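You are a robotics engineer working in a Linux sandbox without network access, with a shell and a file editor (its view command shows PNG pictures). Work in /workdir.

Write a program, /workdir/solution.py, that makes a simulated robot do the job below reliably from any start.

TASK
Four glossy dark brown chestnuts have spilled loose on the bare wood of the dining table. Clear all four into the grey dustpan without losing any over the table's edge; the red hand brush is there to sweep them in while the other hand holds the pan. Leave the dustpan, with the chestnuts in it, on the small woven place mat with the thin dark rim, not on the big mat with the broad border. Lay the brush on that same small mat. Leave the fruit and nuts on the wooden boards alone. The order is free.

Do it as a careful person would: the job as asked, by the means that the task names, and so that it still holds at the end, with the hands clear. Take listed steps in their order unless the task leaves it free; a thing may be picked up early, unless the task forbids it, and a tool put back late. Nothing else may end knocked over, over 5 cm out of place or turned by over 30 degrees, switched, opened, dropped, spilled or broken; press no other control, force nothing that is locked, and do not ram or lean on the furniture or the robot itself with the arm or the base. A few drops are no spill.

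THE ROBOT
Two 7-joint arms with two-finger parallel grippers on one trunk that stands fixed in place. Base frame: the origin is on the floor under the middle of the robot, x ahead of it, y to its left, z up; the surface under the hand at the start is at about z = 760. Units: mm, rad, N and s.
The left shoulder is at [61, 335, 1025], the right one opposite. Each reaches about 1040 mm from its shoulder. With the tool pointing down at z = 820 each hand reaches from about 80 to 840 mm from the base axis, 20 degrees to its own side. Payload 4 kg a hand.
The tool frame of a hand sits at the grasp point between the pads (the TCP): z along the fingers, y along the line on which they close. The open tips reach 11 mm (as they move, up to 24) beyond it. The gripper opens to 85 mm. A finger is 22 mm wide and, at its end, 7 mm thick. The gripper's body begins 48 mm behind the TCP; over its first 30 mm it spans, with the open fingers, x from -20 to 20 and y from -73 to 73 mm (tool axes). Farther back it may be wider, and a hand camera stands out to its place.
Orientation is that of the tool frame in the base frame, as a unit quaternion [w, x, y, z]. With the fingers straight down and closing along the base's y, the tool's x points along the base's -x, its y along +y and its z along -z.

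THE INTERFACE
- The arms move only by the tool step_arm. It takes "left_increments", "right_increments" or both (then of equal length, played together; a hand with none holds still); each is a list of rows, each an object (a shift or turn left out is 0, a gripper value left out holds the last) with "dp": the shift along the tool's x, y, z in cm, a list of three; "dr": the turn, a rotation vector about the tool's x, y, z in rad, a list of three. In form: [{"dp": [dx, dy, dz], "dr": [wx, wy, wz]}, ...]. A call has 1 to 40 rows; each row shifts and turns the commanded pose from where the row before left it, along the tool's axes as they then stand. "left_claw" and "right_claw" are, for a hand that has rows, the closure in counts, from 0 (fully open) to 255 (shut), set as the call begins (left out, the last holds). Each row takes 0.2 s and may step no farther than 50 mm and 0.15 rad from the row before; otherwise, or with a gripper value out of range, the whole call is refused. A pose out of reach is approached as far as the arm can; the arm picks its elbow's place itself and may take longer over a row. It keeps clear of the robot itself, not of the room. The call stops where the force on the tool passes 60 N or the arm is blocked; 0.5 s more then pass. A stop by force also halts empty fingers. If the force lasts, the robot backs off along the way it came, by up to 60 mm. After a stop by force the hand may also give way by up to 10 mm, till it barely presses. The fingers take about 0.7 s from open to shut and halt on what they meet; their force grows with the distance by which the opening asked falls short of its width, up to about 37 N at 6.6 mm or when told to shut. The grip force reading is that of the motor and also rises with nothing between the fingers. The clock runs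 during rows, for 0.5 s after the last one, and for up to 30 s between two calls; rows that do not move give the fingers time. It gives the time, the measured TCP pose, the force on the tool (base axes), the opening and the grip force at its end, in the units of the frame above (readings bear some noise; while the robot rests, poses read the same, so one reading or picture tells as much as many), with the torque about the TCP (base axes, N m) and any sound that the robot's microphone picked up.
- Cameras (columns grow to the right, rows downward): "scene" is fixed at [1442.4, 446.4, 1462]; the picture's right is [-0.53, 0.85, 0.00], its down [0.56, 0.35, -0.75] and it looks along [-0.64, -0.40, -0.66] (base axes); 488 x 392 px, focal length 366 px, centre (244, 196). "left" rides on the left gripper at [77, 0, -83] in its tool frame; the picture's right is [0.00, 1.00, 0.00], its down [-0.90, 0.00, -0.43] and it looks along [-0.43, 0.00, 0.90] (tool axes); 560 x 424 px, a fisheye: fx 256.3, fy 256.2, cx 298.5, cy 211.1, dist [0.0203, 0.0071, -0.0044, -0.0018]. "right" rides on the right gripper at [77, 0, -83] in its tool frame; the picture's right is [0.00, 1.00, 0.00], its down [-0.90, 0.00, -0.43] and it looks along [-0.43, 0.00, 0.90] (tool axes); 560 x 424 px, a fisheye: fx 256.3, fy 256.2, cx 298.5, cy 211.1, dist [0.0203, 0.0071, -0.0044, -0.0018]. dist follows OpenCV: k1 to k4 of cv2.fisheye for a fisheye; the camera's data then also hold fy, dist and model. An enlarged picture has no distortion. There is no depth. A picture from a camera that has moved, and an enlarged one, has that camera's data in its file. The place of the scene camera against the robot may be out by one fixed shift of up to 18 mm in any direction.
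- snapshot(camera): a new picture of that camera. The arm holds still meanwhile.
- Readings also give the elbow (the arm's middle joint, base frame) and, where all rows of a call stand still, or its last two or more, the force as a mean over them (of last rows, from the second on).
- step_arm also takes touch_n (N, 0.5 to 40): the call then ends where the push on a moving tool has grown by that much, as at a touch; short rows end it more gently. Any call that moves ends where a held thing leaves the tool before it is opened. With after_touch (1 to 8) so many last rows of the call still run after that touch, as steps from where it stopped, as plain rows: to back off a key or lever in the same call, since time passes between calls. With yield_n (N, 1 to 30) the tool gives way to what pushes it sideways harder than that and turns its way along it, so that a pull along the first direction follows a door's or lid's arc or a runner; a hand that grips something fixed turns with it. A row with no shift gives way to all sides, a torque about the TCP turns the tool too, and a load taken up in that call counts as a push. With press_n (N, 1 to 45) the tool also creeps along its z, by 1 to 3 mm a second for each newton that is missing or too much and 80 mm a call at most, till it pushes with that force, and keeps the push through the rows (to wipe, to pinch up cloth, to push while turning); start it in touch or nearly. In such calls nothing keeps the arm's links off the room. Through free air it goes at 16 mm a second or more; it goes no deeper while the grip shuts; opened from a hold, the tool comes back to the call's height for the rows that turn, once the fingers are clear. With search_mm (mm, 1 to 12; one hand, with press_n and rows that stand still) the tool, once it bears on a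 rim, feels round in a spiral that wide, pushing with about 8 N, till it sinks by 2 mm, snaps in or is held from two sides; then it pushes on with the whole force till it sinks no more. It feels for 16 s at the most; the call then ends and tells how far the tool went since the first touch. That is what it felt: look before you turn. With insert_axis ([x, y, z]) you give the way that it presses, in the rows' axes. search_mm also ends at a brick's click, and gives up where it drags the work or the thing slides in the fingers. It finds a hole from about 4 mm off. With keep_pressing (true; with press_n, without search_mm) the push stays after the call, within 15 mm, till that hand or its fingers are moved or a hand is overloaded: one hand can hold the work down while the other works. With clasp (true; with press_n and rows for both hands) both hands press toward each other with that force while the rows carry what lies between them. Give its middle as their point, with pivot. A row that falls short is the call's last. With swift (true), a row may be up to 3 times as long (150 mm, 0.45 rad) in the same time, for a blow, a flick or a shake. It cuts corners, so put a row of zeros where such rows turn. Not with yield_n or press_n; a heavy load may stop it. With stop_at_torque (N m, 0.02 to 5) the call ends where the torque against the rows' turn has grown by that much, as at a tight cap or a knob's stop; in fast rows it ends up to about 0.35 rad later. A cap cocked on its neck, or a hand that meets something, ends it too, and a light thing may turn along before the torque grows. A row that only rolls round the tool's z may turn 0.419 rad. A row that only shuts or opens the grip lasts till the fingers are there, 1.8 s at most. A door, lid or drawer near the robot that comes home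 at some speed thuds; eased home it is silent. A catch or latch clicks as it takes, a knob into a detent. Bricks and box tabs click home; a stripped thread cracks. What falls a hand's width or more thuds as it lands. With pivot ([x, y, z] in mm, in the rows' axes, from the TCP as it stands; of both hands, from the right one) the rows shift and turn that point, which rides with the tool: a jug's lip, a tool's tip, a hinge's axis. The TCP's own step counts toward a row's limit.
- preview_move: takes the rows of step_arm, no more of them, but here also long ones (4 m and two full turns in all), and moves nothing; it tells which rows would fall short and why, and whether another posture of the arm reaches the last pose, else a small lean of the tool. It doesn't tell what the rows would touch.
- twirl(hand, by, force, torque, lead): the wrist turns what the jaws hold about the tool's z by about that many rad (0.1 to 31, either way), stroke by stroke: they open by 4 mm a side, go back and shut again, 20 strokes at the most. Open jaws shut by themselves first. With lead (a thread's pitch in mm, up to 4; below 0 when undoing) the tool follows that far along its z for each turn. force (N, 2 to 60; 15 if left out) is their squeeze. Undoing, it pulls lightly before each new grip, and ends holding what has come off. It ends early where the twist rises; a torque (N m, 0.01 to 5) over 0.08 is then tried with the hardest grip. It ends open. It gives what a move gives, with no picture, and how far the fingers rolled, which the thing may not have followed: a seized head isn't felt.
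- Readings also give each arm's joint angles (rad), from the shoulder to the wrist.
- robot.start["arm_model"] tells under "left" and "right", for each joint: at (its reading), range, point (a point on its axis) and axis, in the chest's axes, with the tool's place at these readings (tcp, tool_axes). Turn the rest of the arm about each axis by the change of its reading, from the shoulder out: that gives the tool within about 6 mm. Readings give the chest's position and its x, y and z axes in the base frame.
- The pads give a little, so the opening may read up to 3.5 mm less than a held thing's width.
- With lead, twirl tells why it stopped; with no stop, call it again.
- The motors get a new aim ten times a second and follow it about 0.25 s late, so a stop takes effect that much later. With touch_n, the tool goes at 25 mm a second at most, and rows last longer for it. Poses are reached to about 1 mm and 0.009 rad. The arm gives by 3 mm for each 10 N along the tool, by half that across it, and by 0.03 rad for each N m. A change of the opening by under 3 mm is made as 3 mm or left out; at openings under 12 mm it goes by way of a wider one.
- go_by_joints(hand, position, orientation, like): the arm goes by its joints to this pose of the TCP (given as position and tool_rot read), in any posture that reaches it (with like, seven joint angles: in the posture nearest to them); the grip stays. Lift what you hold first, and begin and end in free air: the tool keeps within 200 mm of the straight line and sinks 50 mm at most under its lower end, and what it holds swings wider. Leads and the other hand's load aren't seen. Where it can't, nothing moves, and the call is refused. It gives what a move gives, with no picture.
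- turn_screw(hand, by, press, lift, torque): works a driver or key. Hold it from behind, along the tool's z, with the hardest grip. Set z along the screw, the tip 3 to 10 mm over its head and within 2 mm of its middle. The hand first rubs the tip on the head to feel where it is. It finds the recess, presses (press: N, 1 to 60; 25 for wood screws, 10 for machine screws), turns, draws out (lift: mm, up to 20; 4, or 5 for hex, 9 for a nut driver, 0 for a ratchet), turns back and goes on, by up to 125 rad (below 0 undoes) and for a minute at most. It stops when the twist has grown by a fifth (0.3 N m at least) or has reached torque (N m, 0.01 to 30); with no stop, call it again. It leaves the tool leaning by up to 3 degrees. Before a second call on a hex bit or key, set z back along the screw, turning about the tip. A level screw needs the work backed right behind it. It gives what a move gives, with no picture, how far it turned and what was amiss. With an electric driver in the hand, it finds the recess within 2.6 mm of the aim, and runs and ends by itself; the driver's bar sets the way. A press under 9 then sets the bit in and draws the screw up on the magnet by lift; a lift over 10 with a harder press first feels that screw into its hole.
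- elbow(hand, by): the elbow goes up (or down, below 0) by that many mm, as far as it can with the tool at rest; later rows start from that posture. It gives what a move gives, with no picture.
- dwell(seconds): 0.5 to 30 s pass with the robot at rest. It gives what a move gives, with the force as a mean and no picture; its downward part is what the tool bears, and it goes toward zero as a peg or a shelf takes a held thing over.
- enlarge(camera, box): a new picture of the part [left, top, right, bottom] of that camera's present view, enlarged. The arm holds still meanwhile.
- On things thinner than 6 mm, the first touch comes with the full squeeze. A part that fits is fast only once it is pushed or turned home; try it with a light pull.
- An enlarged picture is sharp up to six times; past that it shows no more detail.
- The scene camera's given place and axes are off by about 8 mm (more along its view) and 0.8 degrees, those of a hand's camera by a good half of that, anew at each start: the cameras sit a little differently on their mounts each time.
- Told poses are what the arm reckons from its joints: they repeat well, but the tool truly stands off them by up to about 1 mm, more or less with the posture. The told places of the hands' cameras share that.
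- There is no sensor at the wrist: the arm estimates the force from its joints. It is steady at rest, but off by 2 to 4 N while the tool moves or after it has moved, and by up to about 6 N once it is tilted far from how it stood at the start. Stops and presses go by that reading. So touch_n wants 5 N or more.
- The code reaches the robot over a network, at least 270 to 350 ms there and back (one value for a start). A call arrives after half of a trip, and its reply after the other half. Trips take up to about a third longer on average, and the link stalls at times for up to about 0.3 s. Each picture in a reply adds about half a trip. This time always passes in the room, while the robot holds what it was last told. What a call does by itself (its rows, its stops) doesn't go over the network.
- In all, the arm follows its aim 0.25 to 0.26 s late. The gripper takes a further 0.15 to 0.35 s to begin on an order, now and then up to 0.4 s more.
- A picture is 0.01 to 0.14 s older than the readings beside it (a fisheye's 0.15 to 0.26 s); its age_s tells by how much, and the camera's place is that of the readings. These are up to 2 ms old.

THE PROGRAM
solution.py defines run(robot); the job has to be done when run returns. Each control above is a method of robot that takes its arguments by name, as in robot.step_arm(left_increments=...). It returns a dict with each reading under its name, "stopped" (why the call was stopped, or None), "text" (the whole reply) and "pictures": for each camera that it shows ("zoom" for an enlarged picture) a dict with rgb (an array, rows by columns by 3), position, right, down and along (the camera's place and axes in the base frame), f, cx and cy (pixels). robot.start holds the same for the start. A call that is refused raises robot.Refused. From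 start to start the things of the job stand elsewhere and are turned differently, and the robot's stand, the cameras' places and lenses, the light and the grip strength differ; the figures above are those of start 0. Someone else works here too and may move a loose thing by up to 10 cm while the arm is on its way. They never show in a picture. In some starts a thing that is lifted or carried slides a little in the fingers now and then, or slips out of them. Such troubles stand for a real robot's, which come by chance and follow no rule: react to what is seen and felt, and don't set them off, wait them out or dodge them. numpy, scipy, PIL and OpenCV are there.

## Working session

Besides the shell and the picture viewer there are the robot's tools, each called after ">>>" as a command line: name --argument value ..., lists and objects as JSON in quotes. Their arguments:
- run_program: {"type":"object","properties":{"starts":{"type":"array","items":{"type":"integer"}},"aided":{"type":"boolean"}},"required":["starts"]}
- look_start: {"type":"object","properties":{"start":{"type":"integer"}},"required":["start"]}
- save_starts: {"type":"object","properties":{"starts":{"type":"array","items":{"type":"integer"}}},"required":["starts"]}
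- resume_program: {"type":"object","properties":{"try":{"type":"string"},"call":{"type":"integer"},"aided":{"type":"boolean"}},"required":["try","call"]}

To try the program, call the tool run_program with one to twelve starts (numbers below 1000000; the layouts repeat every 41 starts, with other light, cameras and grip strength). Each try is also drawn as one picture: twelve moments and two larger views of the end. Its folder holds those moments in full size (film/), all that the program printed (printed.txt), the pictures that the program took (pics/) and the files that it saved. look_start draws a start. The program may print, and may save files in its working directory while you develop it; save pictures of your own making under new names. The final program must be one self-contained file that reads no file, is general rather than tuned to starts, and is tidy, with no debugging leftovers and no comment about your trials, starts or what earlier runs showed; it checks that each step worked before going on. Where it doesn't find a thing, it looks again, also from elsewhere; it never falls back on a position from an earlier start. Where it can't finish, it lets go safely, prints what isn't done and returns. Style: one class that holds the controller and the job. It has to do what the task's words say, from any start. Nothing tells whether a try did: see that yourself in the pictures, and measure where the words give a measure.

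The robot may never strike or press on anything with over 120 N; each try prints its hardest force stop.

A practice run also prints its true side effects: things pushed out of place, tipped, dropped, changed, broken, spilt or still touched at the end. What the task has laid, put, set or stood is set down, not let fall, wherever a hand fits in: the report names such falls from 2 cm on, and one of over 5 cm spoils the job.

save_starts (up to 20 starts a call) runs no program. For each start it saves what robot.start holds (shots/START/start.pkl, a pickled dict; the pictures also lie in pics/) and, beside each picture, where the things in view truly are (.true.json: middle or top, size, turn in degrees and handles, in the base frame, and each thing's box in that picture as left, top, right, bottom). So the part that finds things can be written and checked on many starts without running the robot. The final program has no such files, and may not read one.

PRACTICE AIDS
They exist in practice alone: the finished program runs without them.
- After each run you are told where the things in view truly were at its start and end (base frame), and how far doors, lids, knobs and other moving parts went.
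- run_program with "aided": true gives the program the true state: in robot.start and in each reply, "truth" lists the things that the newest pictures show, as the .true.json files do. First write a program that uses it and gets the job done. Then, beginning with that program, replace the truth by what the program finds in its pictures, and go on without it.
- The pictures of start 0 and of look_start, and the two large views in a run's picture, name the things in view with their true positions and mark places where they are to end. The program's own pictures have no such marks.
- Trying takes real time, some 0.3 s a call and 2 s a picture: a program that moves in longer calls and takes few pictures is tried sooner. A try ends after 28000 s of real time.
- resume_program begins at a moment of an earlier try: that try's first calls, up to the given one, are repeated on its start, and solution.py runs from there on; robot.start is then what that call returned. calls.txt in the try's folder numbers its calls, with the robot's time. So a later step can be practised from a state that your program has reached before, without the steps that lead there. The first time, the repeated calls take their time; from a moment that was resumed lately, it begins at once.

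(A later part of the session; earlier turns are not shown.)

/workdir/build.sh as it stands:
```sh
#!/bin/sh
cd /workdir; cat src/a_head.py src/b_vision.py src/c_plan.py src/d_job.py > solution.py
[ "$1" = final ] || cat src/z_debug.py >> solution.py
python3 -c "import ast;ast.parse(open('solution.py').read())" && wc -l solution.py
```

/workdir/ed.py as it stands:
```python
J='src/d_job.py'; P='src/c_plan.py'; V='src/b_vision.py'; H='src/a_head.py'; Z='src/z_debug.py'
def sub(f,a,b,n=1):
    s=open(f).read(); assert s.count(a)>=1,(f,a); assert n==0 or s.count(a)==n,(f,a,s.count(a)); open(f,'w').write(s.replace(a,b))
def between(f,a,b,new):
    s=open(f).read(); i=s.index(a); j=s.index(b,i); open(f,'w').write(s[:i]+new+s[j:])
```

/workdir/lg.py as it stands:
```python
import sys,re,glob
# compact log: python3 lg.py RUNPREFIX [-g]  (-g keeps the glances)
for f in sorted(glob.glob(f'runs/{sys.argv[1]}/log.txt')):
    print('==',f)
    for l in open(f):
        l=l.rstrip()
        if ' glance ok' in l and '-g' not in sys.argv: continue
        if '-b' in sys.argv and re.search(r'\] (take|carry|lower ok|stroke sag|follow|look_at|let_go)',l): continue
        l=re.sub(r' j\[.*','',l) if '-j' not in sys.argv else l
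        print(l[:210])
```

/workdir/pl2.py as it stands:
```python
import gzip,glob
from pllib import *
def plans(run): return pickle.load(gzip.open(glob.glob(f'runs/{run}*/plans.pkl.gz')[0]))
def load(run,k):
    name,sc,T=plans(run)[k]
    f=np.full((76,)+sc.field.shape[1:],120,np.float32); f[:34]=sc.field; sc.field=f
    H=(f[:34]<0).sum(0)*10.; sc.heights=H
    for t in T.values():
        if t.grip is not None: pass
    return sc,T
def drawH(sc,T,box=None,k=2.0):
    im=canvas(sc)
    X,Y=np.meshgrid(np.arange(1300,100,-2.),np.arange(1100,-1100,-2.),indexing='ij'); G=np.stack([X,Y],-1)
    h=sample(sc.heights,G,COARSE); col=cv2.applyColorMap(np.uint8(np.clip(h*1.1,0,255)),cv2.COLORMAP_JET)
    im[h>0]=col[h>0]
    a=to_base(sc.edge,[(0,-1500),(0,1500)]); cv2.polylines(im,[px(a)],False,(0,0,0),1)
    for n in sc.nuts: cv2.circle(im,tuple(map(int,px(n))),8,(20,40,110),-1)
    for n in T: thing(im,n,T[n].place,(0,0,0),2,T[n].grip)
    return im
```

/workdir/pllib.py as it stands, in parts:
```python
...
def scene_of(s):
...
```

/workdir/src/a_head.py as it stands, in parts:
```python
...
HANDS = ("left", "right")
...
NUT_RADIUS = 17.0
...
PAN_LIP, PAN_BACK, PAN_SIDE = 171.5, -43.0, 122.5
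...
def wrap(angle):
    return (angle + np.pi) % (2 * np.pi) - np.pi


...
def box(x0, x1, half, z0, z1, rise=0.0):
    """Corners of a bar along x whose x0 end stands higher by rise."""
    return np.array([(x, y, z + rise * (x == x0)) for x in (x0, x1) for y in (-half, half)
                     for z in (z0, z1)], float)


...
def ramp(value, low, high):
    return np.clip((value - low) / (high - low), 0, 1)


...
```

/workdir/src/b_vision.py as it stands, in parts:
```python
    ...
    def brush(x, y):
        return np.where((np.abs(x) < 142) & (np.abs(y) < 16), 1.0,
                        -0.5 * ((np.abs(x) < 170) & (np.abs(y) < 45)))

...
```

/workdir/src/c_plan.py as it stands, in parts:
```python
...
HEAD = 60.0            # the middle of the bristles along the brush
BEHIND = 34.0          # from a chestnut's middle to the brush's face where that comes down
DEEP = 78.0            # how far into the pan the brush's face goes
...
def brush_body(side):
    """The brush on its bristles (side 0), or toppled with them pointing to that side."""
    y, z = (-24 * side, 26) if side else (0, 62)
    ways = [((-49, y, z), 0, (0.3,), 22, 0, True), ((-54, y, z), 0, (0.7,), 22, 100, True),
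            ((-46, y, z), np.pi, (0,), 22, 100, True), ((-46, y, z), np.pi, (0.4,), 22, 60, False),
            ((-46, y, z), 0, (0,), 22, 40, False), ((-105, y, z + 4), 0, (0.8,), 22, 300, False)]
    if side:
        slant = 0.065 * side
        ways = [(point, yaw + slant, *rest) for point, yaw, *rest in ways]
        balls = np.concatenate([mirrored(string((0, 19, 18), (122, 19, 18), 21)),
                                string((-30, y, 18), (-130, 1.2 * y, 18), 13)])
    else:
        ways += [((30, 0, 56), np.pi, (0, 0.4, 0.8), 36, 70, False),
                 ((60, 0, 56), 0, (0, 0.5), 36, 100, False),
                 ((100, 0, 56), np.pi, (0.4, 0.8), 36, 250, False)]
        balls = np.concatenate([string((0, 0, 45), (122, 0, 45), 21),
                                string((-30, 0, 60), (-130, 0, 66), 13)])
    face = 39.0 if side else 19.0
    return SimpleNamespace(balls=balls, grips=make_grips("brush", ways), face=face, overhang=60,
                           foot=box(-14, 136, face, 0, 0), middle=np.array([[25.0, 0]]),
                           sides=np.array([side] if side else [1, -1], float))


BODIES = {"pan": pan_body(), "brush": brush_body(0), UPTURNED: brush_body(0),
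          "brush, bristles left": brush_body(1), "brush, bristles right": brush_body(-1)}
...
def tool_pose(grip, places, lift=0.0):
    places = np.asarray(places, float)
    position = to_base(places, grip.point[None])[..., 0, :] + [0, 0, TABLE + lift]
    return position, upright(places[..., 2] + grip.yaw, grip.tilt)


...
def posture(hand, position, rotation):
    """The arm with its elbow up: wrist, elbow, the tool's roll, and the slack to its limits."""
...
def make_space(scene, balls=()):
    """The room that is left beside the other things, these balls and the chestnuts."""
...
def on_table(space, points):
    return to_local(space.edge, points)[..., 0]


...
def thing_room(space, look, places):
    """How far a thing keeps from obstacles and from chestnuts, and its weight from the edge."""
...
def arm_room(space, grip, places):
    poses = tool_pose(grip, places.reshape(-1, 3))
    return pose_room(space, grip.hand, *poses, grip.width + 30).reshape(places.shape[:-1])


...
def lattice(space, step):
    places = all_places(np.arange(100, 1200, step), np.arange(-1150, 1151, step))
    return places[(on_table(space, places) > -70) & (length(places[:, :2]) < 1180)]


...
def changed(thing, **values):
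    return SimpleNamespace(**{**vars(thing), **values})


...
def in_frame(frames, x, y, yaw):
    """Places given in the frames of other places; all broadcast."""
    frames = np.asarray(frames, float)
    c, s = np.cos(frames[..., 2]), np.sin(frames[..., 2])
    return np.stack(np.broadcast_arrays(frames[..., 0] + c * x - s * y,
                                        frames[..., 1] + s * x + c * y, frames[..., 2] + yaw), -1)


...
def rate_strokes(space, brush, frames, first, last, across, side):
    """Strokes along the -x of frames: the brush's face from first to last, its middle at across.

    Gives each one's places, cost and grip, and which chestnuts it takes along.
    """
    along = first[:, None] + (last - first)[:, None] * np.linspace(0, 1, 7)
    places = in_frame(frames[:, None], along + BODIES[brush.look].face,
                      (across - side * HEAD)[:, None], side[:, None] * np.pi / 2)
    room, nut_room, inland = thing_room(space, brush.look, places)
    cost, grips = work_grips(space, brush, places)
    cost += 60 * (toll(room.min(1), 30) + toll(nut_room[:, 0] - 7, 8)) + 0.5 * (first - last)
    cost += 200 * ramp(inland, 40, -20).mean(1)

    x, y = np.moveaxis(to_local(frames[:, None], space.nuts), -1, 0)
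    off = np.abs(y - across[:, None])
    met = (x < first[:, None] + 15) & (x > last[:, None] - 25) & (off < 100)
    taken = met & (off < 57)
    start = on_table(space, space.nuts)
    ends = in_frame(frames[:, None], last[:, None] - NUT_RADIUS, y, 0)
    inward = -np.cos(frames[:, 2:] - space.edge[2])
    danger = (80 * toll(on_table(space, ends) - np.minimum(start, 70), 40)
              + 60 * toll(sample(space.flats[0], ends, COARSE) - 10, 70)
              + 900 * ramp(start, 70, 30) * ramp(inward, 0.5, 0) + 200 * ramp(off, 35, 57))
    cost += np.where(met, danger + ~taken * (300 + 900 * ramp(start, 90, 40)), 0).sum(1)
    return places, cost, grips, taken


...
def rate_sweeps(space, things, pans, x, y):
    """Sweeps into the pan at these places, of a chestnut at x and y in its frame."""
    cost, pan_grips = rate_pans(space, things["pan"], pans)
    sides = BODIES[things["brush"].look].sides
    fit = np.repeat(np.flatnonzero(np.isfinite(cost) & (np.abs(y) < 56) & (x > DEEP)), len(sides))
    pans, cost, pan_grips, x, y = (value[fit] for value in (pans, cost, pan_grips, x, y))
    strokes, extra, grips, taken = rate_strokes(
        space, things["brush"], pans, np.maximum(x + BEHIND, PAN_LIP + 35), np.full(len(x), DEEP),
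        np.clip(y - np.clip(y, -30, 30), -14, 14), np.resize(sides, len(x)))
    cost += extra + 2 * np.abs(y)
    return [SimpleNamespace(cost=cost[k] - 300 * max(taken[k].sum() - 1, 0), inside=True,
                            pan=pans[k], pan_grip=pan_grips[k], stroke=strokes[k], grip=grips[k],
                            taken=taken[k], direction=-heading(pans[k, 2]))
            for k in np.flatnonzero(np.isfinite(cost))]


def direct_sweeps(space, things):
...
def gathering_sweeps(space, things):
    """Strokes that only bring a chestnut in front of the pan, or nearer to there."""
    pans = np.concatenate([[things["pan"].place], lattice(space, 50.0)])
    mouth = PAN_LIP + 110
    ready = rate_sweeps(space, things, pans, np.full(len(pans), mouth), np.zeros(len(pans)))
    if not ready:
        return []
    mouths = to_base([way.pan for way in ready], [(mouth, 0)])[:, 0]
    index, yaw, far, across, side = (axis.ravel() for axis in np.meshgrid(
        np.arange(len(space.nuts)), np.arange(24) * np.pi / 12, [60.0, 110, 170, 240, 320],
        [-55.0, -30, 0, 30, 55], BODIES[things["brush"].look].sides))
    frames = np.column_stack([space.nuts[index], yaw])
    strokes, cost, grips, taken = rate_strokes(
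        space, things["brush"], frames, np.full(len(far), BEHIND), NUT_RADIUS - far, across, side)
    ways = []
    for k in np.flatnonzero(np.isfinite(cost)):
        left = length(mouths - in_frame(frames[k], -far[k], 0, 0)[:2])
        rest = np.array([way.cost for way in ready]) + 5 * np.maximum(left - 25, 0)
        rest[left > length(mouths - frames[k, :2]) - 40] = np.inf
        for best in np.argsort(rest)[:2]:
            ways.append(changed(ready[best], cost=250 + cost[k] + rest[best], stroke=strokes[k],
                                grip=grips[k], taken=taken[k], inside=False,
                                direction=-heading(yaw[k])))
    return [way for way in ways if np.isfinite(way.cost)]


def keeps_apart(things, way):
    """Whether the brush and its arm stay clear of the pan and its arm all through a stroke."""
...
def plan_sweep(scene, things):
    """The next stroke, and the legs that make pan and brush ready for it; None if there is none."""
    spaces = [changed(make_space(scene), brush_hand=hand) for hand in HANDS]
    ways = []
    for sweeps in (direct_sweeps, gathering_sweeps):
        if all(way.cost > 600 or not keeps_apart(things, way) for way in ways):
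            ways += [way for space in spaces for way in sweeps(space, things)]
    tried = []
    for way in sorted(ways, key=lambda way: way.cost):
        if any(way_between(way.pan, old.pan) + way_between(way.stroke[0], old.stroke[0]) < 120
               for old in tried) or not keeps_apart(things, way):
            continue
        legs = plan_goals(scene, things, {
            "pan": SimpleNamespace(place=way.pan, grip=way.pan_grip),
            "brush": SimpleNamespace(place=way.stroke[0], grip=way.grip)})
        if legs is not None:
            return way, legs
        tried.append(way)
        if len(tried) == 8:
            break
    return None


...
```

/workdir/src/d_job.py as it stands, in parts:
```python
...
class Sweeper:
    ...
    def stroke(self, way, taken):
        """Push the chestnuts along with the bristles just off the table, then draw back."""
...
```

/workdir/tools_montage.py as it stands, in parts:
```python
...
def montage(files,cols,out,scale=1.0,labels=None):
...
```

>>> resume_program --try "019_start1044" --call 209 --aided true

```text
start 1044: the program ran to its end; ended at 1111 s after 264 calls; force stops 0; side effects: none; picture: runs/039_start1044/film.png
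truly, at the start (base frame, mm): chestnut middle [439.0, -320.0, 769.0], turned -126.0 degrees; dustpan top [760.0, -765.0, 765.0], turned 120.0 degrees; chestnut middle [516.0, -329.0, 770.0], turned 37.0 degrees; chestnut middle [263.0, -507.0, 769.0], turned -143.0 degrees; chestnut middle [348.0, -683.0, 769.0], turned -22.0 degrees; dustpan middle [779.0, -798.0, 792.0], turned 120.0 degrees; bamboo place mat middle [877.0, -268.0, 762.0], turned 45.0 degrees; hand brush middle [541.0, -516.0, 799.0], turned -165.0 degrees; torch gas valve middle [336.0, -874.0, 887.0], turned to 0.0 degrees (shut 0.0, open 90.0); cook's torch middle [302.0, -883.0, 832.0], turned -25.0 degrees
truly, at the end (base frame, mm): chestnut middle [439.0, -372.0, 769.0], turned -114.0 degrees; dustpan top [928.0, -328.0, 768.0], turned -29.0 degrees; chestnut middle [513.0, -426.0, 770.0], turned 23.0 degrees; chestnut middle [263.0, -507.0, 769.0], turned -143.0 degrees; chestnut middle [348.0, -683.0, 769.0], turned -22.0 degrees; dustpan middle [895.0, -309.0, 795.0], turned -29.0 degrees; bamboo place mat middle [877.0, -268.0, 762.0], turned 45.0 degrees; hand brush middle [780.0, -129.0, 781.0], turned 16.0 degrees
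truly, parts that move: torch gas valve turns from 0 (shut) to 90 (open) degrees: 0 at the start, 0 to 0 on the way, 0 at the end; torch spark button slides from 0 (shut) to 4 (open) mm: -0 at the start, -0 to -0 on the way, -0 at the end; nut cracker lever turns from 0 (shut) to 90 (open) degrees: 0 at the start, 0 to 0 on the way, 0 at the end
Not done: 4 of the chestnuts not in the pan.
```

```bash
cd /workdir; python3 lg.py 039_start1044 -b | cut -c1-200 | head -24; cat > tmp/x.py <<'EOF'
from pl2 import *
ims=[]
Pl=plans('039_start1044'); print([p[0][5:] for p in Pl])
for k in (0,1,2,4):
    sc,T=load('039_start1044',k); ims.append(drawH(sc,T)[:, 400:])
montage(ims,2,'tmp/m1.png',0.9)
EOF
python3 - < tmp/x.py
```

```text
== runs/039_start1044/log.txt
[579 c27] survey pan(755,-124,-91) brush, bristles up(651,-319,-23) nuts (272,-500) (522,-322) (445,-312) (358,-678) load  mat(881,-264,135) edge(349,-341,-44)
[579 c27] topple_brush
[608 c36] topple_brush done
[663 c63] survey pan(756,-124,-90) brush, bristles right(628,-360,-22) nuts (522,-322) (445,-312) (275,-498) (355,-678) load  mat(881,-264,135) edge(349,-341,-44)
[700 c76] release pan sag 0
[773 c108] stroke gather 1 cost 2328 (518,-250,0)->(518,-376,0)
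   plan_sweep #1 NONE 0s
   plan_sweep #2 NONE 0s
[806 c121] release brush, bristles right sag 4
[836 c131] release pan sag 2
[896 c160] survey pan(898,-303,-29) brush, bristles right(784,-126,15) nuts (272,-500) (520,-420) (445,-365) (358,-678) load  mat(880,-264,135) edge(349,-341,-44)
   plan_sweep #4 NONE 0s
   plan_sweep #5 NONE 0s
[952 c186] survey pan(899,-303,-29) brush, bristles right(782,-127,15) nuts (520,-420) (272,-500) (445,-365) (358,-678) load  mat(880,-264,-45) edge(349,-341,-44)
   plan_sweep #7 NONE 0s
   plan_sweep #8 NONE 0s
[1005 c212] survey pan(899,-302,-30) brush, bristles right(784,-126,15) nuts (520,-420) (272,-500) (358,-678) (445,-365) load  mat(881,-264,-45) edge(349,-341,-44)
   plan_sweep #10 NONE 0s
   plan_sweep #11 NONE 0s
[1059 c238] survey pan(898,-303,-30) brush, bristles right(786,-126,15) nuts (520,-420) (272,-500) (445,-365) (358,-678) load  mat(881,-264,135) edge(349,-341,-44)
   plan_sweep #13 NONE 0s
   plan_sweep #14 NONE 0s
[1110 c264] survey pan(899,-303,-30) brush, bristles right(782,-127,15) nuts (275,-500) (520,-420) (445,-365) (358,-678) load  mat(881,-264,135) edge(349,-341,-44)
['sweep', 'sweep', 'sweep', 'tidy', 'sweep', 'sweep', 'tidy', 'sweep', 'sweep', 'tidy', 'sweep', 'sweep', 'tidy', 'sweep', 'sweep', 'tidy', 'sweep', 'sweep', 'tidy']
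```

View /workdir/tmp/m1.png

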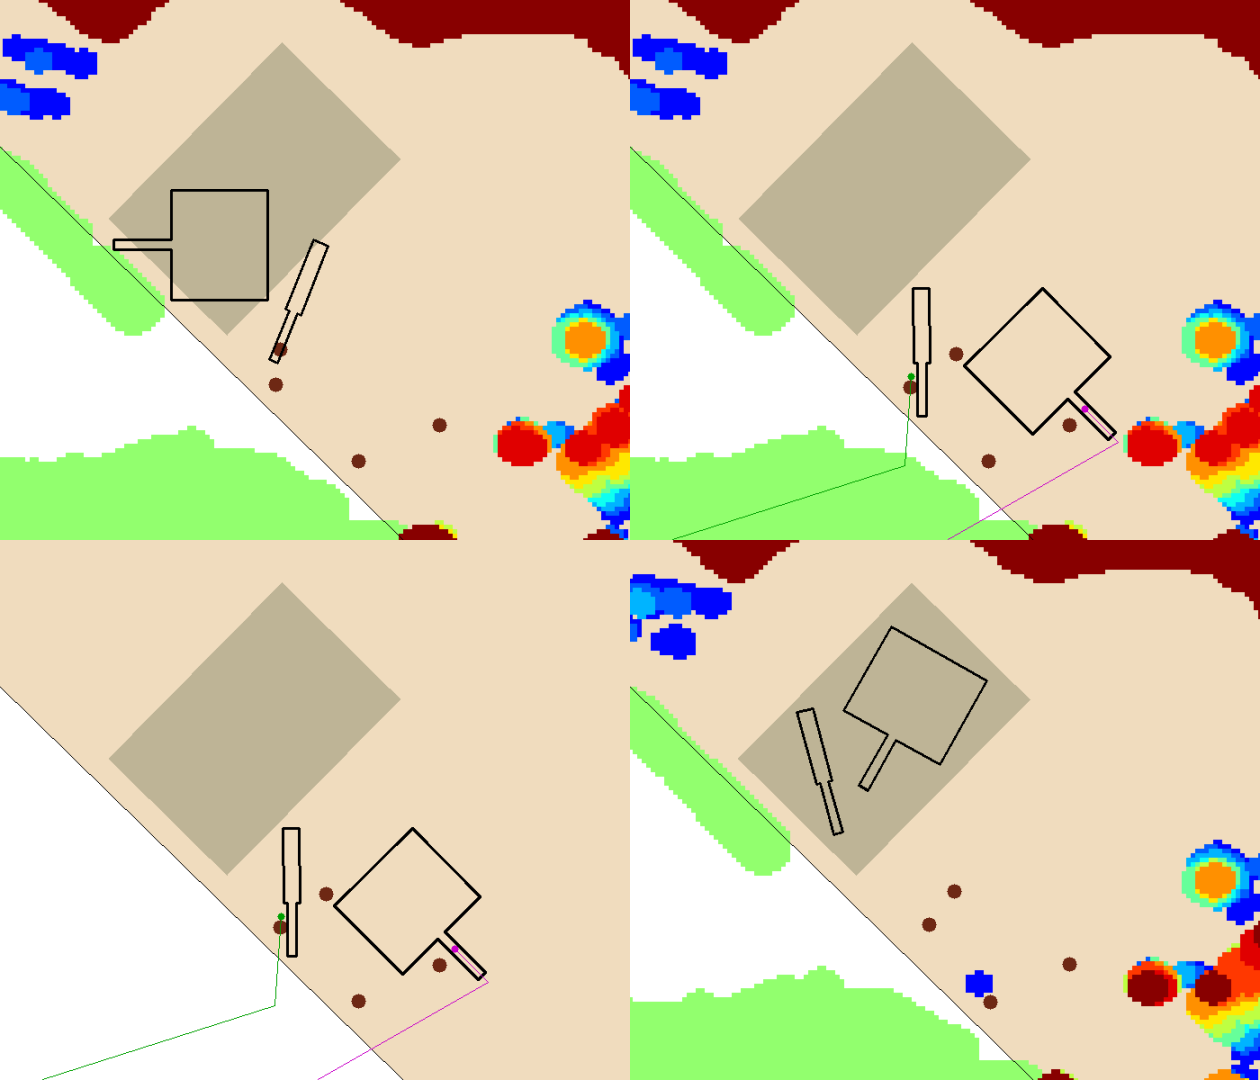

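```bash
cd /workdir; cat > dbg.py <<'EOF'
from pl2 import *
def why(sc,T):
    for hand in HANDS:
        sp=changed(make_space(sc),brush_hand=hand)
        pans=lattice(sp,50.); ready=rate_sweeps(sp,T,pans,np.full(len(pans),PAN_LIP+110),np.zeros(len(pans)))
        d=direct_sweeps(sp,T); g=gathering_sweeps(sp,T)
        index,yaw,far,across,side=(a.ravel() for a in np.meshgrid(np.arange(len(sp.nuts)),np.arange(24)*np.pi/12,[60.,110,170,240,320],[-55.,-30,0,30,55],BODIES[T['brush'].look].sides))
        st,cost,gr,tk=rate_strokes(sp,T['brush'],np.column_stack([sp.nuts[index],yaw]),np.full(len(far),BEHIND),NUT_RADIUS-far,across,side)
        print(' brush in',hand,'ready',len(ready),'direct',len(d),sum(keeps_apart(T,w) for w in d),'gather',len(g),sum(keeps_apart(T,w) for w in g),'strokes',[sorted({int(round(np.degrees(wrap(y+np.pi)))) for y in yaw[np.isfinite(cost)&(index==i)]}) for i in range(len(sp.nuts))])
EOF
cat > tmp/x.py <<'EOF'
from dbg import *
for k in (1,4):
    sc,T=load('039_start1044',k); print(k,sc.nuts.tolist()); why(sc,T)
    for look in ('brush','brush, bristles left'):
        T['brush'].look=look; T['brush'].grip=None; print(look); why(sc,T)
EOF
python3 - < tmp/x.py
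```

```text
1 [[512.5, -425.0], [440.0, -322.5], [275.0, -497.5], [355.0, -677.5]]
 brush in left ready 6 direct 0 0 gather 0 0 strokes [[-180, -165, -150, -135, -120], [-120, -105], [], [-165]]
 brush in right ready 0 direct 0 0 gather 0 0 strokes [[-180, -165, -150, -135, -120, -30, -15, 0, 15, 30, 45, 60, 75, 90, 105, 120, 135, 150, 165], [-120, -15, 0, 15, 30, 45], [15, 30], [-180, -165, -150, -135, -105, -90, -75, -60, -45, -30, 60, 75, 90, 105, 120, 135, 150, 165]]
brush
 brush in left ready 15 direct 0 0 gather 178 28 strokes [[-180, -165, -150, -15, 30, 45, 60], [-120, -30, -15, 0, 15], [], [-165]]
 brush in right ready 31 direct 0 0 gather 1696 268 strokes [[-180, -165, -150, -135, -120, -105, -90, -75, -60, -45, -30, -15, 0, 15, 30, 45, 60, 75, 90, 105, 120, 135, 150, 165], [-120, -105, -90, -75, -60, -45, -30, -15, 0, 15, 30], [-120, -105, -75, 0, 15], [-180, -165, -150, -135, -120, -105, -90, -75, -60, -45, -30, -15, 30, 45, 60, 75, 90, 105, 120, 135, 150, 165]]
brush, bristles left
 brush in left ready 0 direct 0 0 gather 0 0 strokes [[15, 30, 45], [-45, -30], [], []]
 brush in right ready 22 direct 0 0 gather 371 86 strokes [[-180, -165, -150, -135, -120, -105, -90, 15, 30, 45, 60, 75, 90, 105, 120, 135, 150, 165], [-120, -105, -90, -75, -60, -45, -30], [-120], [-165, -150, -135, -120, -105, -90, -75, -60, -45, -30, 60, 75, 90]]
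4 [[272.5, -500.0], [520.0, -420.0], [445.0, -365.0], [357.5, -677.5]]
 brush in left ready 6 direct 0 0 gather 0 0 strokes [[], [-180, -165, -150, -135, -120, -105], [-135, -120, -105], []]
 brush in right ready 0 direct 0 0 gather 0 0 strokes [[], [-180, -165, -150, -135, -120, -105, -90, 0, 15, 30, 45, 60, 75, 90, 105, 120, 135, 150, 165], [-135, -120, 15, 30, 45, 60], [-180, -165, -150, -105, -90, -75, -60, -45, -30, 60, 75, 90, 105, 120, 135, 150, 165]]
brush
 brush in left ready 14 direct 0 0 gather 120 20 strokes [[], [-180, -165, -150, -135, -120, 45, 60, 75], [-120, -30, -15, 0, 15, 30, 45], []]
 brush in right ready 34 direct 0 0 gather 1004 201 strokes [[], [-180, -165, -150, -135, -120, -105, -90, -75, -60, 0, 15, 30, 45, 60, 75, 90, 105, 120, 135, 150, 165], [-135, -120, -105, -90, -75, -60, -45, -30, -15, 0, 15, 30, 45, 60], [-180, -165, -150, -135, -120, -105, -90, -75, -60, -45, -30, -15, 30, 45, 60, 75, 90, 105, 120, 135, 150, 165]]
brush, bristles left
 brush in left ready 0 direct 0 0 gather 0 0 strokes [[], [15, 30, 45, 60], [-30, -15], []]
 brush in right ready 23 direct 0 0 gather 333 68 strokes [[], [-180, -165, -150, -135, -120, -105, -90, -75, 15, 30, 45, 60, 75, 90, 105, 120, 135, 150, 165], [-135, -120, -105, -90, -75, -60, -45, -30, -15], [-165, -150, -135, -120, -105, -90, -75, -60, -45, 60, 75, 90]]
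```

```bash
cd /workdir; grep -n "sides" src/*.py; cat > tmp/x.py <<'EOF'
from ed import *
sub(P,'''                           foot=box(-14, 136, face, 0, 0), middle=np.array([[25.0, 0]]),
                           sides=np.array([side] if side else [1, -1], float))''','''                           foot=box(-14, 136, face, 0, 0), middle=np.array([[25.0, 0]]), side=side)''')
sub(P,'''    sides = BODIES[things["brush"].look].sides
    fit = np.repeat(np.flatnonzero(np.isfinite(cost) & (np.abs(y) < 56) & (x > DEEP)), len(sides))
''','''    fit = np.repeat(np.flatnonzero(np.isfinite(cost) & (np.abs(y) < 56) & (x > DEEP)), 2)
''')
sub(P,'np.resize(sides, len(x)))','np.resize([1, -1], len(x)))')
sub(P,'''BODIES[things["brush"].look].sides))''','[1, -1]))')
sub(P,'''    cost += 200 * ramp(inland, 40, -20).mean(1)
''','''    cost += 200 * ramp(inland, 40, -20).mean(1) + 2000 * (side == -BODIES[brush.look].side)
''')
sub(P,'''    Gives each one's places, cost and grip, and which chestnuts it takes along.
''','''    Gives each one's places, cost and grip, and which chestnuts it takes along. A brush that
    lies on its side goes bristles first wherever it can.
''')
sub(P,'''        if all(way.cost > 600''','''        if all(way.cost > 600''')
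EOF
python3 - < tmp/x.py; export OMP_NUM_THREADS=1; (python3 simjob.py 17 19 22 24; python3 simjob.py 17 19 22 24 -l 1) > tmp/a.txt 2>&1 & (python3 simjob.py 17 19 22 24 -l -1; python3 simjob.py 17 19 22 24 -p 1 )> tmp/b.txt 2>&1; wait; cat tmp/a.txt tmp/b.txt | cut -c1-230
```

```text
src/b_vision.py:250:    sides = np.array([half * p for s in (-1, 1) for p in
src/b_vision.py:254:        cells = cell_of(to_base(place, sides.reshape(-1, 2))).T
src/b_vision.py:263:        inside = sample(woven, to_base(place, sides.reshape(-1, 2) * 0.7)).mean()
src/c_plan.py:67:                           sides=np.array([side] if side else [1, -1], float))
src/c_plan.py:428:    A brush that has drooped may fall over, so it gets room on both sides if there is any.
src/c_plan.py:557:    sides = BODIES[things["brush"].look].sides
src/c_plan.py:558:    fit = np.repeat(np.flatnonzero(np.isfinite(cost) & (np.abs(y) < 56) & (x > DEEP)), len(sides))
src/c_plan.py:562:        np.clip(y - np.clip(y, -30, 30), -14, 14), np.resize(sides, len(x)))
src/c_plan.py:590:        [-55.0, -30, 0, 30, 55], BODIES[things["brush"].look].sides))
17 b.p.Pb[S1 825] b[g1 537] b[S1 194] b[g1 629] b[S1 190] FAIL 14s
19 b.Bp.p[g2 1710] Bp[S2 157] B.p.Pb[S1 1770] Pb[g1 1671] Pb[g1 1065] b[S1 151] | Pb.P. m33 36 22s
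22 bP.P[S1 733] bP[S1 485] Pb[g1 1256] Pb[g1 987] b[S1 229] b.b[g1 1717] bP[S1 532] | P.b.B. m43 38 20s
24 b.p.Pb[g1 1420] b[S1 464] b[g1 1384] Pb[g1 1142] Pb[S1 628] b[g1 647] b[S1 273] b[g1 1225] bP[S1 624] | P.b. m33 36 23s
17 p.bP[S1 780] bP[g1 1188] Pb[g1 913] b[S1 221] b.bP[g1 2811] b[g1 3565] Pb[S1 2649] FAIL 18s
19 b.p.Pb[g1 2002] b[g1 1044] b[g1 610] bP[S1 480] Pb[g2 2308] bPb[S2 985] FAIL 23s
22 bP.P[S1 719] bP[S1 485] Pb[g1 1439] Pb[g1 1682] Pb[S1 847] P.b.Bp[g1 2749] B.B[S1 942] | B.p.P. m33 36 44s
24 bb.p.Pb[g1 2469] b[g2 1548] b[g1 1989] Pb[g1 1322] bP[S1 860] bP[g2 1950] b[g2 1422] PbP[S2 1000] b.b[g1 3959] Pb[S1 747] | P.b.b. m36 23 28s
17 p.bP[S1 834] bP[g1 1521] b.b[S1 773] bP[S1 801] FAIL 15s
19 b.Bp.p[S2 692] B.p.Pb[S1 1886] Pb[g1 2510] Pb[g1 3124] P.P.b.Bp.p[g1 3591] B[g1 3691] Bp[S1 600] | p.B.b.p. m36 40 29s
22 P.Pb[S1 2788] bP[S1 2485] P.b.BB.P.pB[g2 3184] pB[g2 1132] pB[g2 1258] pB[g2 1248] B.p.PP.B.bP[S2 3436] | P.b.B. m34 33 71s
24 bb.p.Pb[g1 2285] b.b[S1 1685] b[g1 1490] b[S1 1082] P.b.Bp.p[S1 1981] B[g1 2995] B.Bp[S1 1163] | p.B.b. m36 34 33s
17 pan p.bP[S1 814] b[g1 537] b[S1 194] b[g1 629] b[S1 190] FAIL 13s
19 brush b.Bp.p[g2 1710] Bp[S2 157] B.p.Pb[S1 1770] Pb[g1 1671] Pb[g1 1065] b[S1 151] | Pb.P. m33 36 23s
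22 nut bP.P[S2 632] b[g1 864] b[S1 308] Pb[g1 1613] bP[S1 421] | P.b.B. m36 36 15s
24 nut b.p.Pb[S1 1293] b[g1 774] b[S1 502] b[g1 931] b[S1 511] b.P.pB[g1 2887] B[S1 241] | p.B. m33 25 29s
```

```bash
cd /workdir; cat > tmp/x.py <<'EOF'
from dbg import *
s17,T=scene_of(17); print(s17.nuts, ps(s17.edge))
sc,_=load('039_start1044',0); sc.mat=s17.mat; sc.edge=s17.edge
nut=s17.nuts[np.argmin(s17.nuts[:,0])]; sc.nuts=nut[None]; print(on_table(sc,nut))
why(sc,T)
sp=make_space(sc)
for d in range(-150,60,15):
    yaw=np.radians(d)+np.pi; o=f'{d:5d} '
    for g in BODIES['brush'].grips:
        if g.tilt>.75 or g.point[0]>0: continue
        best=(-999,0,0)
        for side in (1,-1):
            for ac in (-55,-30,0,30,55):
                pl=in_frame([*nut,yaw],np.linspace(BEHIND,NUT_RADIUS-60,4)+19,ac-side*HEAD,side*np.pi/2)
                a=arm_room(sp,g,pl).min(); t=thing_room(sp,'brush',pl)[0].min(); p=posture(g.hand,*tool_pose(g,pl))[3].min()
                best=max(best,(min(a,t),t,p))
        o+=f"{gs(g)[0]}{gs(g)[-4:].strip(')')}:{best[0]:4.0f}/{best[1]:3.0f}/{best[2]:4.0f} " if best[0]>-40 else ''
    print(o)
r=plan_sweep(sc,T); print(r and (r[0].cost,ps(r[0].stroke[0]),ps(r[0].stroke[-1]),gs(r[0].grip),ps(r[0].pan)))
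EOF
python3 - < tmp/x.py
```

```text
[[ 262. -636.]
 [ 265. -457.]
 [ 300. -827.]
 [ 505. -605.]] (541,-144,-45)
150.34462504692274Traceback (most recent call last):
  File "<stdin>", line 5, in <module>
  File "/workdir/dbg.py", line 7, in why
    index,yaw,far,across,side=(a.ravel() for a in np.meshgrid(np.arange(len(sp.nuts)),np.arange(24)*np.pi/12,[60.,110,170,240,320],[-55.,-30,0,30,55],BODIES[T['brush'].look].sides))
                                                                                                                                                      ^^^^^^^^^^^^^^^^^^^^^^^^^^^^^
AttributeError: 'types.SimpleNamespace' object has no attribute 'sides'. Did you mean: 'side'?
```

```bash
cd /workdir; sed -i "s/BODIES\[T\['brush'\].look\].sides/[1,-1]/" dbg.py; sed -i 's/nut=s17.nuts\[np.argmin(s17.nuts\[:,0\])\]/nut=s17.nuts[1]/' tmp/x.py; python3 - < tmp/x.py
```

```text
[[ 262. -636.]
 [ 265. -457.]
 [ 300. -827.]
 [ 505. -605.]] (541,-144,-45)
25.89383155809037
 brush in left ready 69 direct 0 0 gather 0 0 strokes [[]]
 brush in right ready 177 direct 0 0 gather 40 6 strokes [[-120, -105, -90, 30, 45]]
 -150 l+0.3: -22/-18/  58 l+0.7: -31/-18/  25 l0)-0: -37/-26/ -37 l-0.4: -35/-26/ -35 l0)+0: -26/-26/  47 r+0.3: -33/-26/ -33 r+0.7: -39/-26/ -39 r0)-0:   2/  2/ 115 r-0.4:  -2/  2/  -2 r0)+0: -26/-26/ -20 
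 -135 l+0.3: -22/-18/  30 l+0.7: -31/-18/ -25 l0)-0: -26/-26/  21 l0)+0: -26/-26/  21 r0)-0:  10/ 10/ 128 r-0.4:   6/ 10/   6 
 -120 l+0.3: -22/-18/  -7 l0)-0: -26/-26/ -14 l0)+0: -26/-26/ -14 r0)-0:  15/ 15/ 133 r-0.4:  11/ 15/  11 
 -105 r0)-0:  10/ 10/ 125 r-0.4:   3/ 10/   3 
  -90 r0)-0:   2/  2/ 107 r-0.4: -12/  2/ -12 r0)+0: -36/-26/ -36 
  -75 r+0.3: -26/-26/ -11 r+0.7: -26/-26/ -23 r0)-0: -16/-16/  84 r-0.4: -22/-18/  -4 r0)+0: -19/-16/ -19 
  -60 r+0.3: -26/-26/  25 r+0.7: -26/-26/   3 r0)-0: -26/-26/  55 r-0.4: -26/-26/ -24 r0)+0: -26/-26/  22 
  -45 l+0.3: -26/-26/ -24 l+0.7: -26/-26/  -3 r+0.3: -26/-26/  40 r+0.7: -26/-26/  16 r0)-0: -26/-26/  22 r0)+0: -26/-26/  22 
  -30 l+0.3: -26/-26/  40 l+0.7: -31/-26/  92 l0)-0: -26/-26/ -11 l0)+0: -26/-26/ -11 r+0.3: -26/-26/  46 r+0.7: -31/-26/  40 r0)-0: -26/-26/ -14 r0)+0: -26/-26/ -10 
  -15 l+0.3: -26/-26/  96 l+0.7: -31/-26/ 179 l0)-0: -26/-26/  23 l0)+0: -26/-26/  23 r+0.3: -26/-26/  37 r+0.7: -31/-26/  35 r0)-0: -26/-26/  26 r0)+0: -26/-26/  26 
    0 l+0.3: -26/-26/ 122 l+0.7: -31/-26/ 122 l-0.4: -34/-26/ -34 l0)+0: -26/-26/  48 r+0.3: -26/-26/  21 r+0.7: -26/-26/   1 r0)-0: -26/-26/  58 r-0.4: -26/-26/ -22 r0)+0: -26/-26/  18 
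   15 l+0.3: -22/-18/  46 l+0.7: -31/-18/  57 l-0.4: -27/-26/ -27 l0)+0: -26/-26/  60 r+0.3: -26/-26/ -14 r+0.7: -26/-26/ -26 r0)-0: -16/-16/  87 r-0.4: -22/-18/  -2 r0)+0: -22/-16/ -22 
   30 l+0.3: -22/-18/  24 l+0.7: -31/-18/  -0 l0)-0: -28/-26/ -28 l0)+0: -26/-26/  36 r0)-0:   2/  2/ 109 r-0.4: -11/  2/ -11 
   45 l+0.3: -22/-18/  11 l0)-0: -26/-26/   2 l0)+0: -26/-26/   2 r0)-0:  10/ 10/ 126 r-0.4:   4/ 10/   4 
(np.float64(2897.941302835354), '(277,-583,120)', '(387,-520,120)', 'r(-46, 0)-0', '(500,-200,-105)')
```

```bash
cd /workdir; ./build.sh; awk 'length>100' src/[a-d]*.py; rm -rf src_v40; cp -r src src_v40; df -h . | tail -1
```

```text
1857 solution.py
/dev/vda        252G  2.7G   79G   4% /
```

>>> run_program --starts '[12317,12319,12322,12324,12310,12313,12315,12316]' --aided false

```text
start 12317: the program ran to its end; ended at 1275 s after 567 calls; force stops 0; side effects: none; picture: runs/040_start12317/film.png
truly, at the start (base frame, mm): chestnut middle [265.0, -457.0, 769.0], turned 12.0 degrees; dustpan top [613.0, -842.0, 765.0], turned 114.0 degrees; chestnut middle [505.0, -605.0, 770.0], turned 175.0 degrees; chestnut middle [262.0, -636.0, 769.0], turned 44.0 degrees; chestnut middle [300.0, -827.0, 769.0], turned 142.0 degrees; dustpan middle [628.0, -877.0, 792.0], turned 114.0 degrees; bamboo place mat middle [771.0, -375.0, 762.0], turned 45.0 degrees; hand brush middle [373.0, -470.0, 799.0], turned 57.0 degrees
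truly, at the end (base frame, mm): chestnut middle [822.0, -424.0, 777.0], turned -69.0 degrees; dustpan top [820.0, -380.0, 768.0], turned -45.0 degrees; chestnut middle [852.0, -390.0, 777.0], turned 171.0 degrees; chestnut middle [820.0, -392.0, 777.0], turned 122.0 degrees; chestnut middle [795.0, -437.0, 777.0], turned 129.0 degrees; dustpan middle [793.0, -353.0, 795.0], turned -45.0 degrees; bamboo place mat middle [771.0, -375.0, 762.0], turned 45.0 degrees; hand brush middle [709.0, -507.0, 802.0], turned -46.0 degrees; torch spark button middle [208.0, -961.0, 908.0], slid to -0.0 (shut 0.0, open 4.0); torch gas valve middle [229.0, -980.0, 887.0], turned to 0.0 degrees (shut 0.0, open 90.0); cook's torch middle [195.0, -990.0, 832.0], turned -25.0 degrees
truly, parts that move: torch spark button slides from 0 (shut) to 4 (open) mm: -0 at the start, -0 to -0 on the way, -0 at the end; torch gas valve turns from 0 (shut) to 90 (open) degrees: 0 at the start, 0 to 0 on the way, 0 at the end; nut cracker lever turns from 0 (shut) to 90 (open) degrees: 0 at the start, 0 to 0 on the way, 0 at the end
Looking again, as the pan slipped out of the fingers.
Done: the pan with the chestnuts and the brush are on the small mat.

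start 12319: the program ran to its end; ended at 787 s after 351 calls; force stops 0; side effects: none; picture: runs/040_start12319/film.png
truly, at the start (base frame, mm): chestnut middle [439.0, -320.0, 769.0], turned -126.0 degrees; dustpan top [760.0, -765.0, 765.0], turned 120.0 degrees; chestnut middle [516.0, -329.0, 770.0], turned 37.0 degrees; chestnut middle [263.0, -507.0, 769.0], turned -143.0 degrees; chestnut middle [348.0, -683.0, 769.0], turned -22.0 degrees; dustpan middle [779.0, -798.0, 792.0], turned 120.0 degrees; bamboo place mat middle [877.0, -268.0, 762.0], turned 45.0 degrees; hand brush middle [541.0, -516.0, 799.0], turned -165.0 degrees; torch spark button middle [315.0, -855.0, 908.0], slid to -0.0 (shut 0.0, open 4.0); torch gas valve middle [336.0, -874.0, 887.0], turned to 0.0 degrees (shut 0.0, open 90.0); cook's torch middle [302.0, -883.0, 832.0], turned -25.0 degrees; candle middle [541.0, -1000.0, 837.0], turned -45.0 degrees
truly, at the end (base frame, mm): chestnut middle [961.0, -320.0, 777.0], turned -179.0 degrees; dustpan top [916.0, -334.0, 768.0], turned -30.0 degrees; chestnut middle [952.0, -348.0, 777.0], turned -42.0 degrees; chestnut middle [938.0, -373.0, 777.0], turned -42.0 degrees; chestnut middle [907.0, -356.0, 777.0], turned 40.0 degrees; dustpan middle [884.0, -315.0, 795.0], turned -30.0 degrees; bamboo place mat middle [877.0, -268.0, 762.0], turned 45.0 degrees; hand brush middle [774.0, -133.0, 802.0], turned 15.0 degrees; torch spark button middle [315.0, -855.0, 908.0], slid to -0.0 (shut 0.0, open 4.0); torch gas valve middle [336.0, -874.0, 887.0], turned to 0.0 degrees (shut 0.0, open 90.0); cook's torch middle [302.0, -883.0, 832.0], turned -25.0 degrees
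truly, parts that move: torch spark button slides from 0 (shut) to 4 (open) mm: -0 at the start, -0 to -0 on the way, -0 at the end; torch gas valve turns from 0 (shut) to 90 (open) degrees: 0 at the start, 0 to 0 on the way, 0 at the end; nut cracker lever turns from 0 (shut) to 90 (open) degrees: 0 at the start, 0 to 0 on the way, 0 at the end
Looking again, as a chestnut isn't where it was.
Done: the pan with the chestnuts and the brush are on the small mat.

start 12322: the program ran to its end; ended at 772 s after 317 calls; force stops 0; side effects: none; picture: runs/040_start12322/film.png
truly, at the start (base frame, mm): chestnut middle [544.0, 323.0, 769.0], turned 144.0 degrees; dustpan top [774.0, 676.0, 765.0], turned -144.0 degrees; chestnut middle [431.0, 397.0, 770.0], turned 60.0 degrees; chestnut middle [764.0, 146.0, 769.0], turned -176.0 degrees; chestnut middle [710.0, 317.0, 769.0], turned -103.0 degrees; dustpan middle [805.0, 699.0, 792.0], turned -144.0 degrees; bamboo place mat middle [410.0, 806.0, 762.0], turned 135.0 degrees; hand brush middle [420.0, 508.0, 799.0], turned 48.0 degrees
truly, at the end (base frame, mm): chestnut middle [512.0, 836.0, 776.0], turned -96.0 degrees; dustpan top [489.0, 860.0, 768.0], turned 45.0 degrees; chestnut middle [534.0, 864.0, 777.0], turned -8.0 degrees; chestnut middle [504.0, 878.0, 777.0], turned -107.0 degrees; chestnut middle [495.0, 812.0, 776.0], turned -47.0 degrees; dustpan middle [463.0, 833.0, 795.0], turned 45.0 degrees; bamboo place mat middle [410.0, 806.0, 762.0], turned 135.0 degrees; hand brush middle [275.0, 665.0, 802.0], turned -45.0 degrees
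truly, parts that move: torch spark button slides from 0 (shut) to 4 (open) mm: -0 at the start, -0 to -0 on the way, -0 at the end; torch gas valve turns from 0 (shut) to 90 (open) degrees: 0 at the start, 0 to 0 on the way, 0 at the end
Done: the pan with the chestnuts and the brush are on the small mat.

start 12324: the program ran to its end; ended at 1033 s after 435 calls; force stops 0; side effects: none; picture: runs/040_start12324/film.png
truly, at the start (base frame, mm): chestnut middle [416.0, -382.0, 769.0], turned -125.0 degrees; dustpan top [661.0, -861.0, 765.0], turned 125.0 degrees; chestnut middle [384.0, -578.0, 770.0], turned -166.0 degrees; chestnut middle [238.0, -571.0, 769.0], turned -127.0 degrees; chestnut middle [473.0, -476.0, 769.0], turned -72.0 degrees; dustpan middle [683.0, -892.0, 792.0], turned 125.0 degrees; bamboo place mat middle [806.0, -339.0, 762.0], turned 45.0 degrees; hand brush middle [575.0, -452.0, 799.0], turned 131.0 degrees
truly, at the end (base frame, mm): chestnut middle [828.0, -377.0, 777.0], turned -165.0 degrees; dustpan top [842.0, -323.0, 768.0], turned -44.0 degrees; chestnut middle [832.0, -340.0, 777.0], turned -175.0 degrees; chestnut middle [857.0, -361.0, 777.0], turned -63.0 degrees; chestnut middle [873.0, -336.0, 777.0], turned -40.0 degrees; dustpan middle [815.0, -296.0, 795.0], turned -44.0 degrees; bamboo place mat middle [806.0, -340.0, 762.0], turned 45.0 degrees; hand brush middle [642.0, -364.0, 802.0], turned 136.0 degrees; torch spark button middle [244.0, -926.0, 908.0], slid to -0.0 (shut 0.0, open 4.0); torch gas valve middle [265.0, -945.0, 887.0], turned to 0.0 degrees (shut 0.0, open 90.0); cook's torch middle [231.0, -954.0, 832.0], turned -25.0 degrees
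truly, parts that move: torch spark button slides from 0 (shut) to 4 (open) mm: -0 at the start, -0 to -0 on the way, -0 at the end; torch gas valve turns from 0 (shut) to 90 (open) degrees: 0 at the start, 0 to 0 on the way, 0 at the end
Looking again, as a chestnut isn't where it was.
Done: the pan with the chestnuts and the brush are on the small mat.

start 12310: the program ran to its end; ended at 374 s after 148 calls; force stops 0; side effects: none; picture: runs/040_start12310/film.png
truly, at the start (base frame, mm): chestnut middle [690.0, -307.0, 769.0], turned 56.0 degrees; dustpan top [947.0, -274.0, 765.0], turned 176.0 degrees; chestnut middle [749.0, -83.0, 770.0], turned 57.0 degrees; chestnut middle [717.0, -364.0, 769.0], turned -61.0 degrees; chestnut middle [721.0, -207.0, 769.0], turned -19.0 degrees; dustpan middle [985.0, -277.0, 792.0], turned 176.0 degrees; bamboo place mat middle [810.0, 230.0, 762.0], turned 90.0 degrees; hand brush middle [771.0, -20.0, 799.0], turned -180.0 degrees
truly, at the end (base frame, mm): chestnut middle [909.0, 262.0, 777.0], turned -7.0 degrees; dustpan top [892.0, 223.0, 768.0], turned 15.0 degrees; chestnut middle [924.0, 233.0, 777.0], turned -16.0 degrees; chestnut middle [926.0, 201.0, 777.0], turned -49.0 degrees; chestnut middle [889.0, 225.0, 777.0], turned -22.0 degrees; dustpan middle [856.0, 213.0, 795.0], turned 15.0 degrees; bamboo place mat middle [810.0, 230.0, 762.0], turned 90.0 degrees; hand brush middle [604.0, 229.0, 802.0], turned -89.0 degrees; tealight block middle [662.0, 685.0, 785.0], turned -57.0 degrees
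truly, parts that move: torch spark button slides from 0 (shut) to 4 (open) mm: -0 at the start, -0 to -0 on the way, -0 at the end; torch gas valve turns from 0 (shut) to 90 (open) degrees: 0 at the start, 0 to 0 on the way, 0 at the end
Done: the pan with the chestnuts and the brush are on the small mat.

start 12313: the program ran to its end; ended at 400 s after 164 calls; force stops 0; side effects: none; picture: runs/040_start12313/film.png
truly, at the start (base frame, mm): chestnut middle [563.0, -182.0, 769.0], turned -89.0 degrees; dustpan top [990.0, -120.0, 765.0], turned 97.0 degrees; chestnut middle [698.0, -257.0, 770.0], turned 171.0 degrees; chestnut middle [641.0, -224.0, 769.0], turned 52.0 degrees; chestnut middle [708.0, -514.0, 769.0], turned 12.0 degrees; dustpan middle [995.0, -157.0, 792.0], turned 97.0 degrees; bamboo place mat middle [810.0, 280.0, 762.0], turned 90.0 degrees; hand brush middle [584.0, 1.0, 799.0], turned 155.0 degrees
truly, at the end (base frame, mm): chestnut middle [938.0, 230.0, 777.0], turned 24.0 degrees; dustpan top [900.0, 260.0, 768.0], turned 0.0 degrees; chestnut middle [904.0, 294.0, 777.0], turned -111.0 degrees; chestnut middle [906.0, 232.0, 777.0], turned 154.0 degrees; chestnut middle [934.0, 289.0, 777.0], turned 109.0 degrees; dustpan middle [862.0, 260.0, 795.0], turned 0.0 degrees; bamboo place mat middle [810.0, 280.0, 762.0], turned 90.0 degrees; hand brush middle [615.0, 273.0, 802.0], turned 75.0 degrees; tealight block middle [662.0, 735.0, 785.0], turned -57.0 degrees
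truly, parts that move: torch spark button slides from 0 (shut) to 4 (open) mm: -0 at the start, -0 to -0 on the way, -0 at the end; torch gas valve turns from 0 (shut) to 90 (open) degrees: 0 at the start, 0 to 0 on the way, 0 at the end
Done: the pan with the chestnuts and the brush are on the small mat.

start 12315: the program ran to its end; ended at 389 s after 167 calls; force stops 0; side effects: none; picture: runs/040_start12315/film.png
truly, at the start (base frame, mm): chestnut middle [638.0, -280.0, 769.0], turned 28.0 degrees; dustpan top [913.0, -245.0, 765.0], turned -2.0 degrees; chestnut middle [600.0, -428.0, 770.0], turned 100.0 degrees; chestnut middle [677.0, -461.0, 769.0], turned 161.0 degrees; chestnut middle [549.0, -520.0, 769.0], turned -50.0 degrees; dustpan middle [875.0, -244.0, 792.0], turned -2.0 degrees; bamboo place mat middle [810.0, 230.0, 762.0], turned 90.0 degrees; hand brush middle [673.0, -30.0, 799.0], turned -8.0 degrees
truly, at the end (base frame, mm): chestnut middle [951.0, 264.0, 777.0], turned 50.0 degrees; dustpan top [914.0, 203.0, 768.0], turned 0.0 degrees; chestnut middle [939.0, 232.0, 777.0], turned 169.0 degrees; chestnut middle [962.0, 201.0, 777.0], turned -91.0 degrees; chestnut middle [927.0, 198.0, 777.0], turned 61.0 degrees; dustpan middle [877.0, 203.0, 795.0], turned 0.0 degrees; bamboo place mat middle [810.0, 230.0, 762.0], turned 90.0 degrees; hand brush middle [629.0, 232.0, 802.0], turned 75.0 degrees; tealight block middle [662.0, 685.0, 785.0], turned -57.0 degrees
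truly, parts that move: torch spark button slides from 0 (shut) to 4 (open) mm: -0 at the start, -0 to -0 on the way, -0 at the end; torch gas valve turns from 0 (shut) to 90 (open) degrees: 0 at the start, 0 to 0 on the way, 0 at the end
Done: the pan with the chestnuts and the brush are on the small mat.

start 12316: the program ran to its end; ended at 462 s after 194 calls; force stops 0; side effects: none; picture: runs/040_start12316/film.png
truly, at the start (base frame, mm): chestnut middle [736.0, -158.0, 769.0], turned -88.0 degrees; dustpan top [900.0, -210.0, 765.0], turned 180.0 degrees; chestnut middle [673.0, -132.0, 770.0], turned -53.0 degrees; chestnut middle [688.0, -315.0, 769.0], turned -82.0 degrees; chestnut middle [670.0, -372.0, 769.0], turned 136.0 degrees; dustpan middle [938.0, -210.0, 792.0], turned 180.0 degrees; bamboo place mat middle [810.0, 230.0, 762.0], turned 90.0 degrees; hand brush middle [771.0, -20.0, 799.0], turned -180.0 degrees
truly, at the end (base frame, mm): chestnut middle [933.0, 242.0, 777.0], turned -19.0 degrees; dustpan top [899.0, 210.0, 768.0], turned 0.0 degrees; chestnut middle [912.0, 176.0, 777.0], turned 28.0 degrees; chestnut middle [938.0, 194.0, 777.0], turned -23.0 degrees; chestnut middle [940.0, 162.0, 777.0], turned -157.0 degrees; dustpan middle [861.0, 211.0, 795.0], turned 0.0 degrees; bamboo place mat middle [810.0, 230.0, 762.0], turned 90.0 degrees; hand brush middle [602.0, 228.0, 802.0], turned 90.0 degrees; tealight block middle [662.0, 685.0, 785.0], turned -57.0 degrees
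truly, parts that move: torch spark button slides from 0 (shut) to 4 (open) mm: -0 at the start, -0 to -0 on the way, -0 at the end; torch gas valve turns from 0 (shut) to 90 (open) degrees: 0 at the start, 0 to 0 on the way, 0 at the end
Looking again, as the brush has slid in the fingers or is on something.
Done: the pan with the chestnuts and the brush are on the small mat.
```

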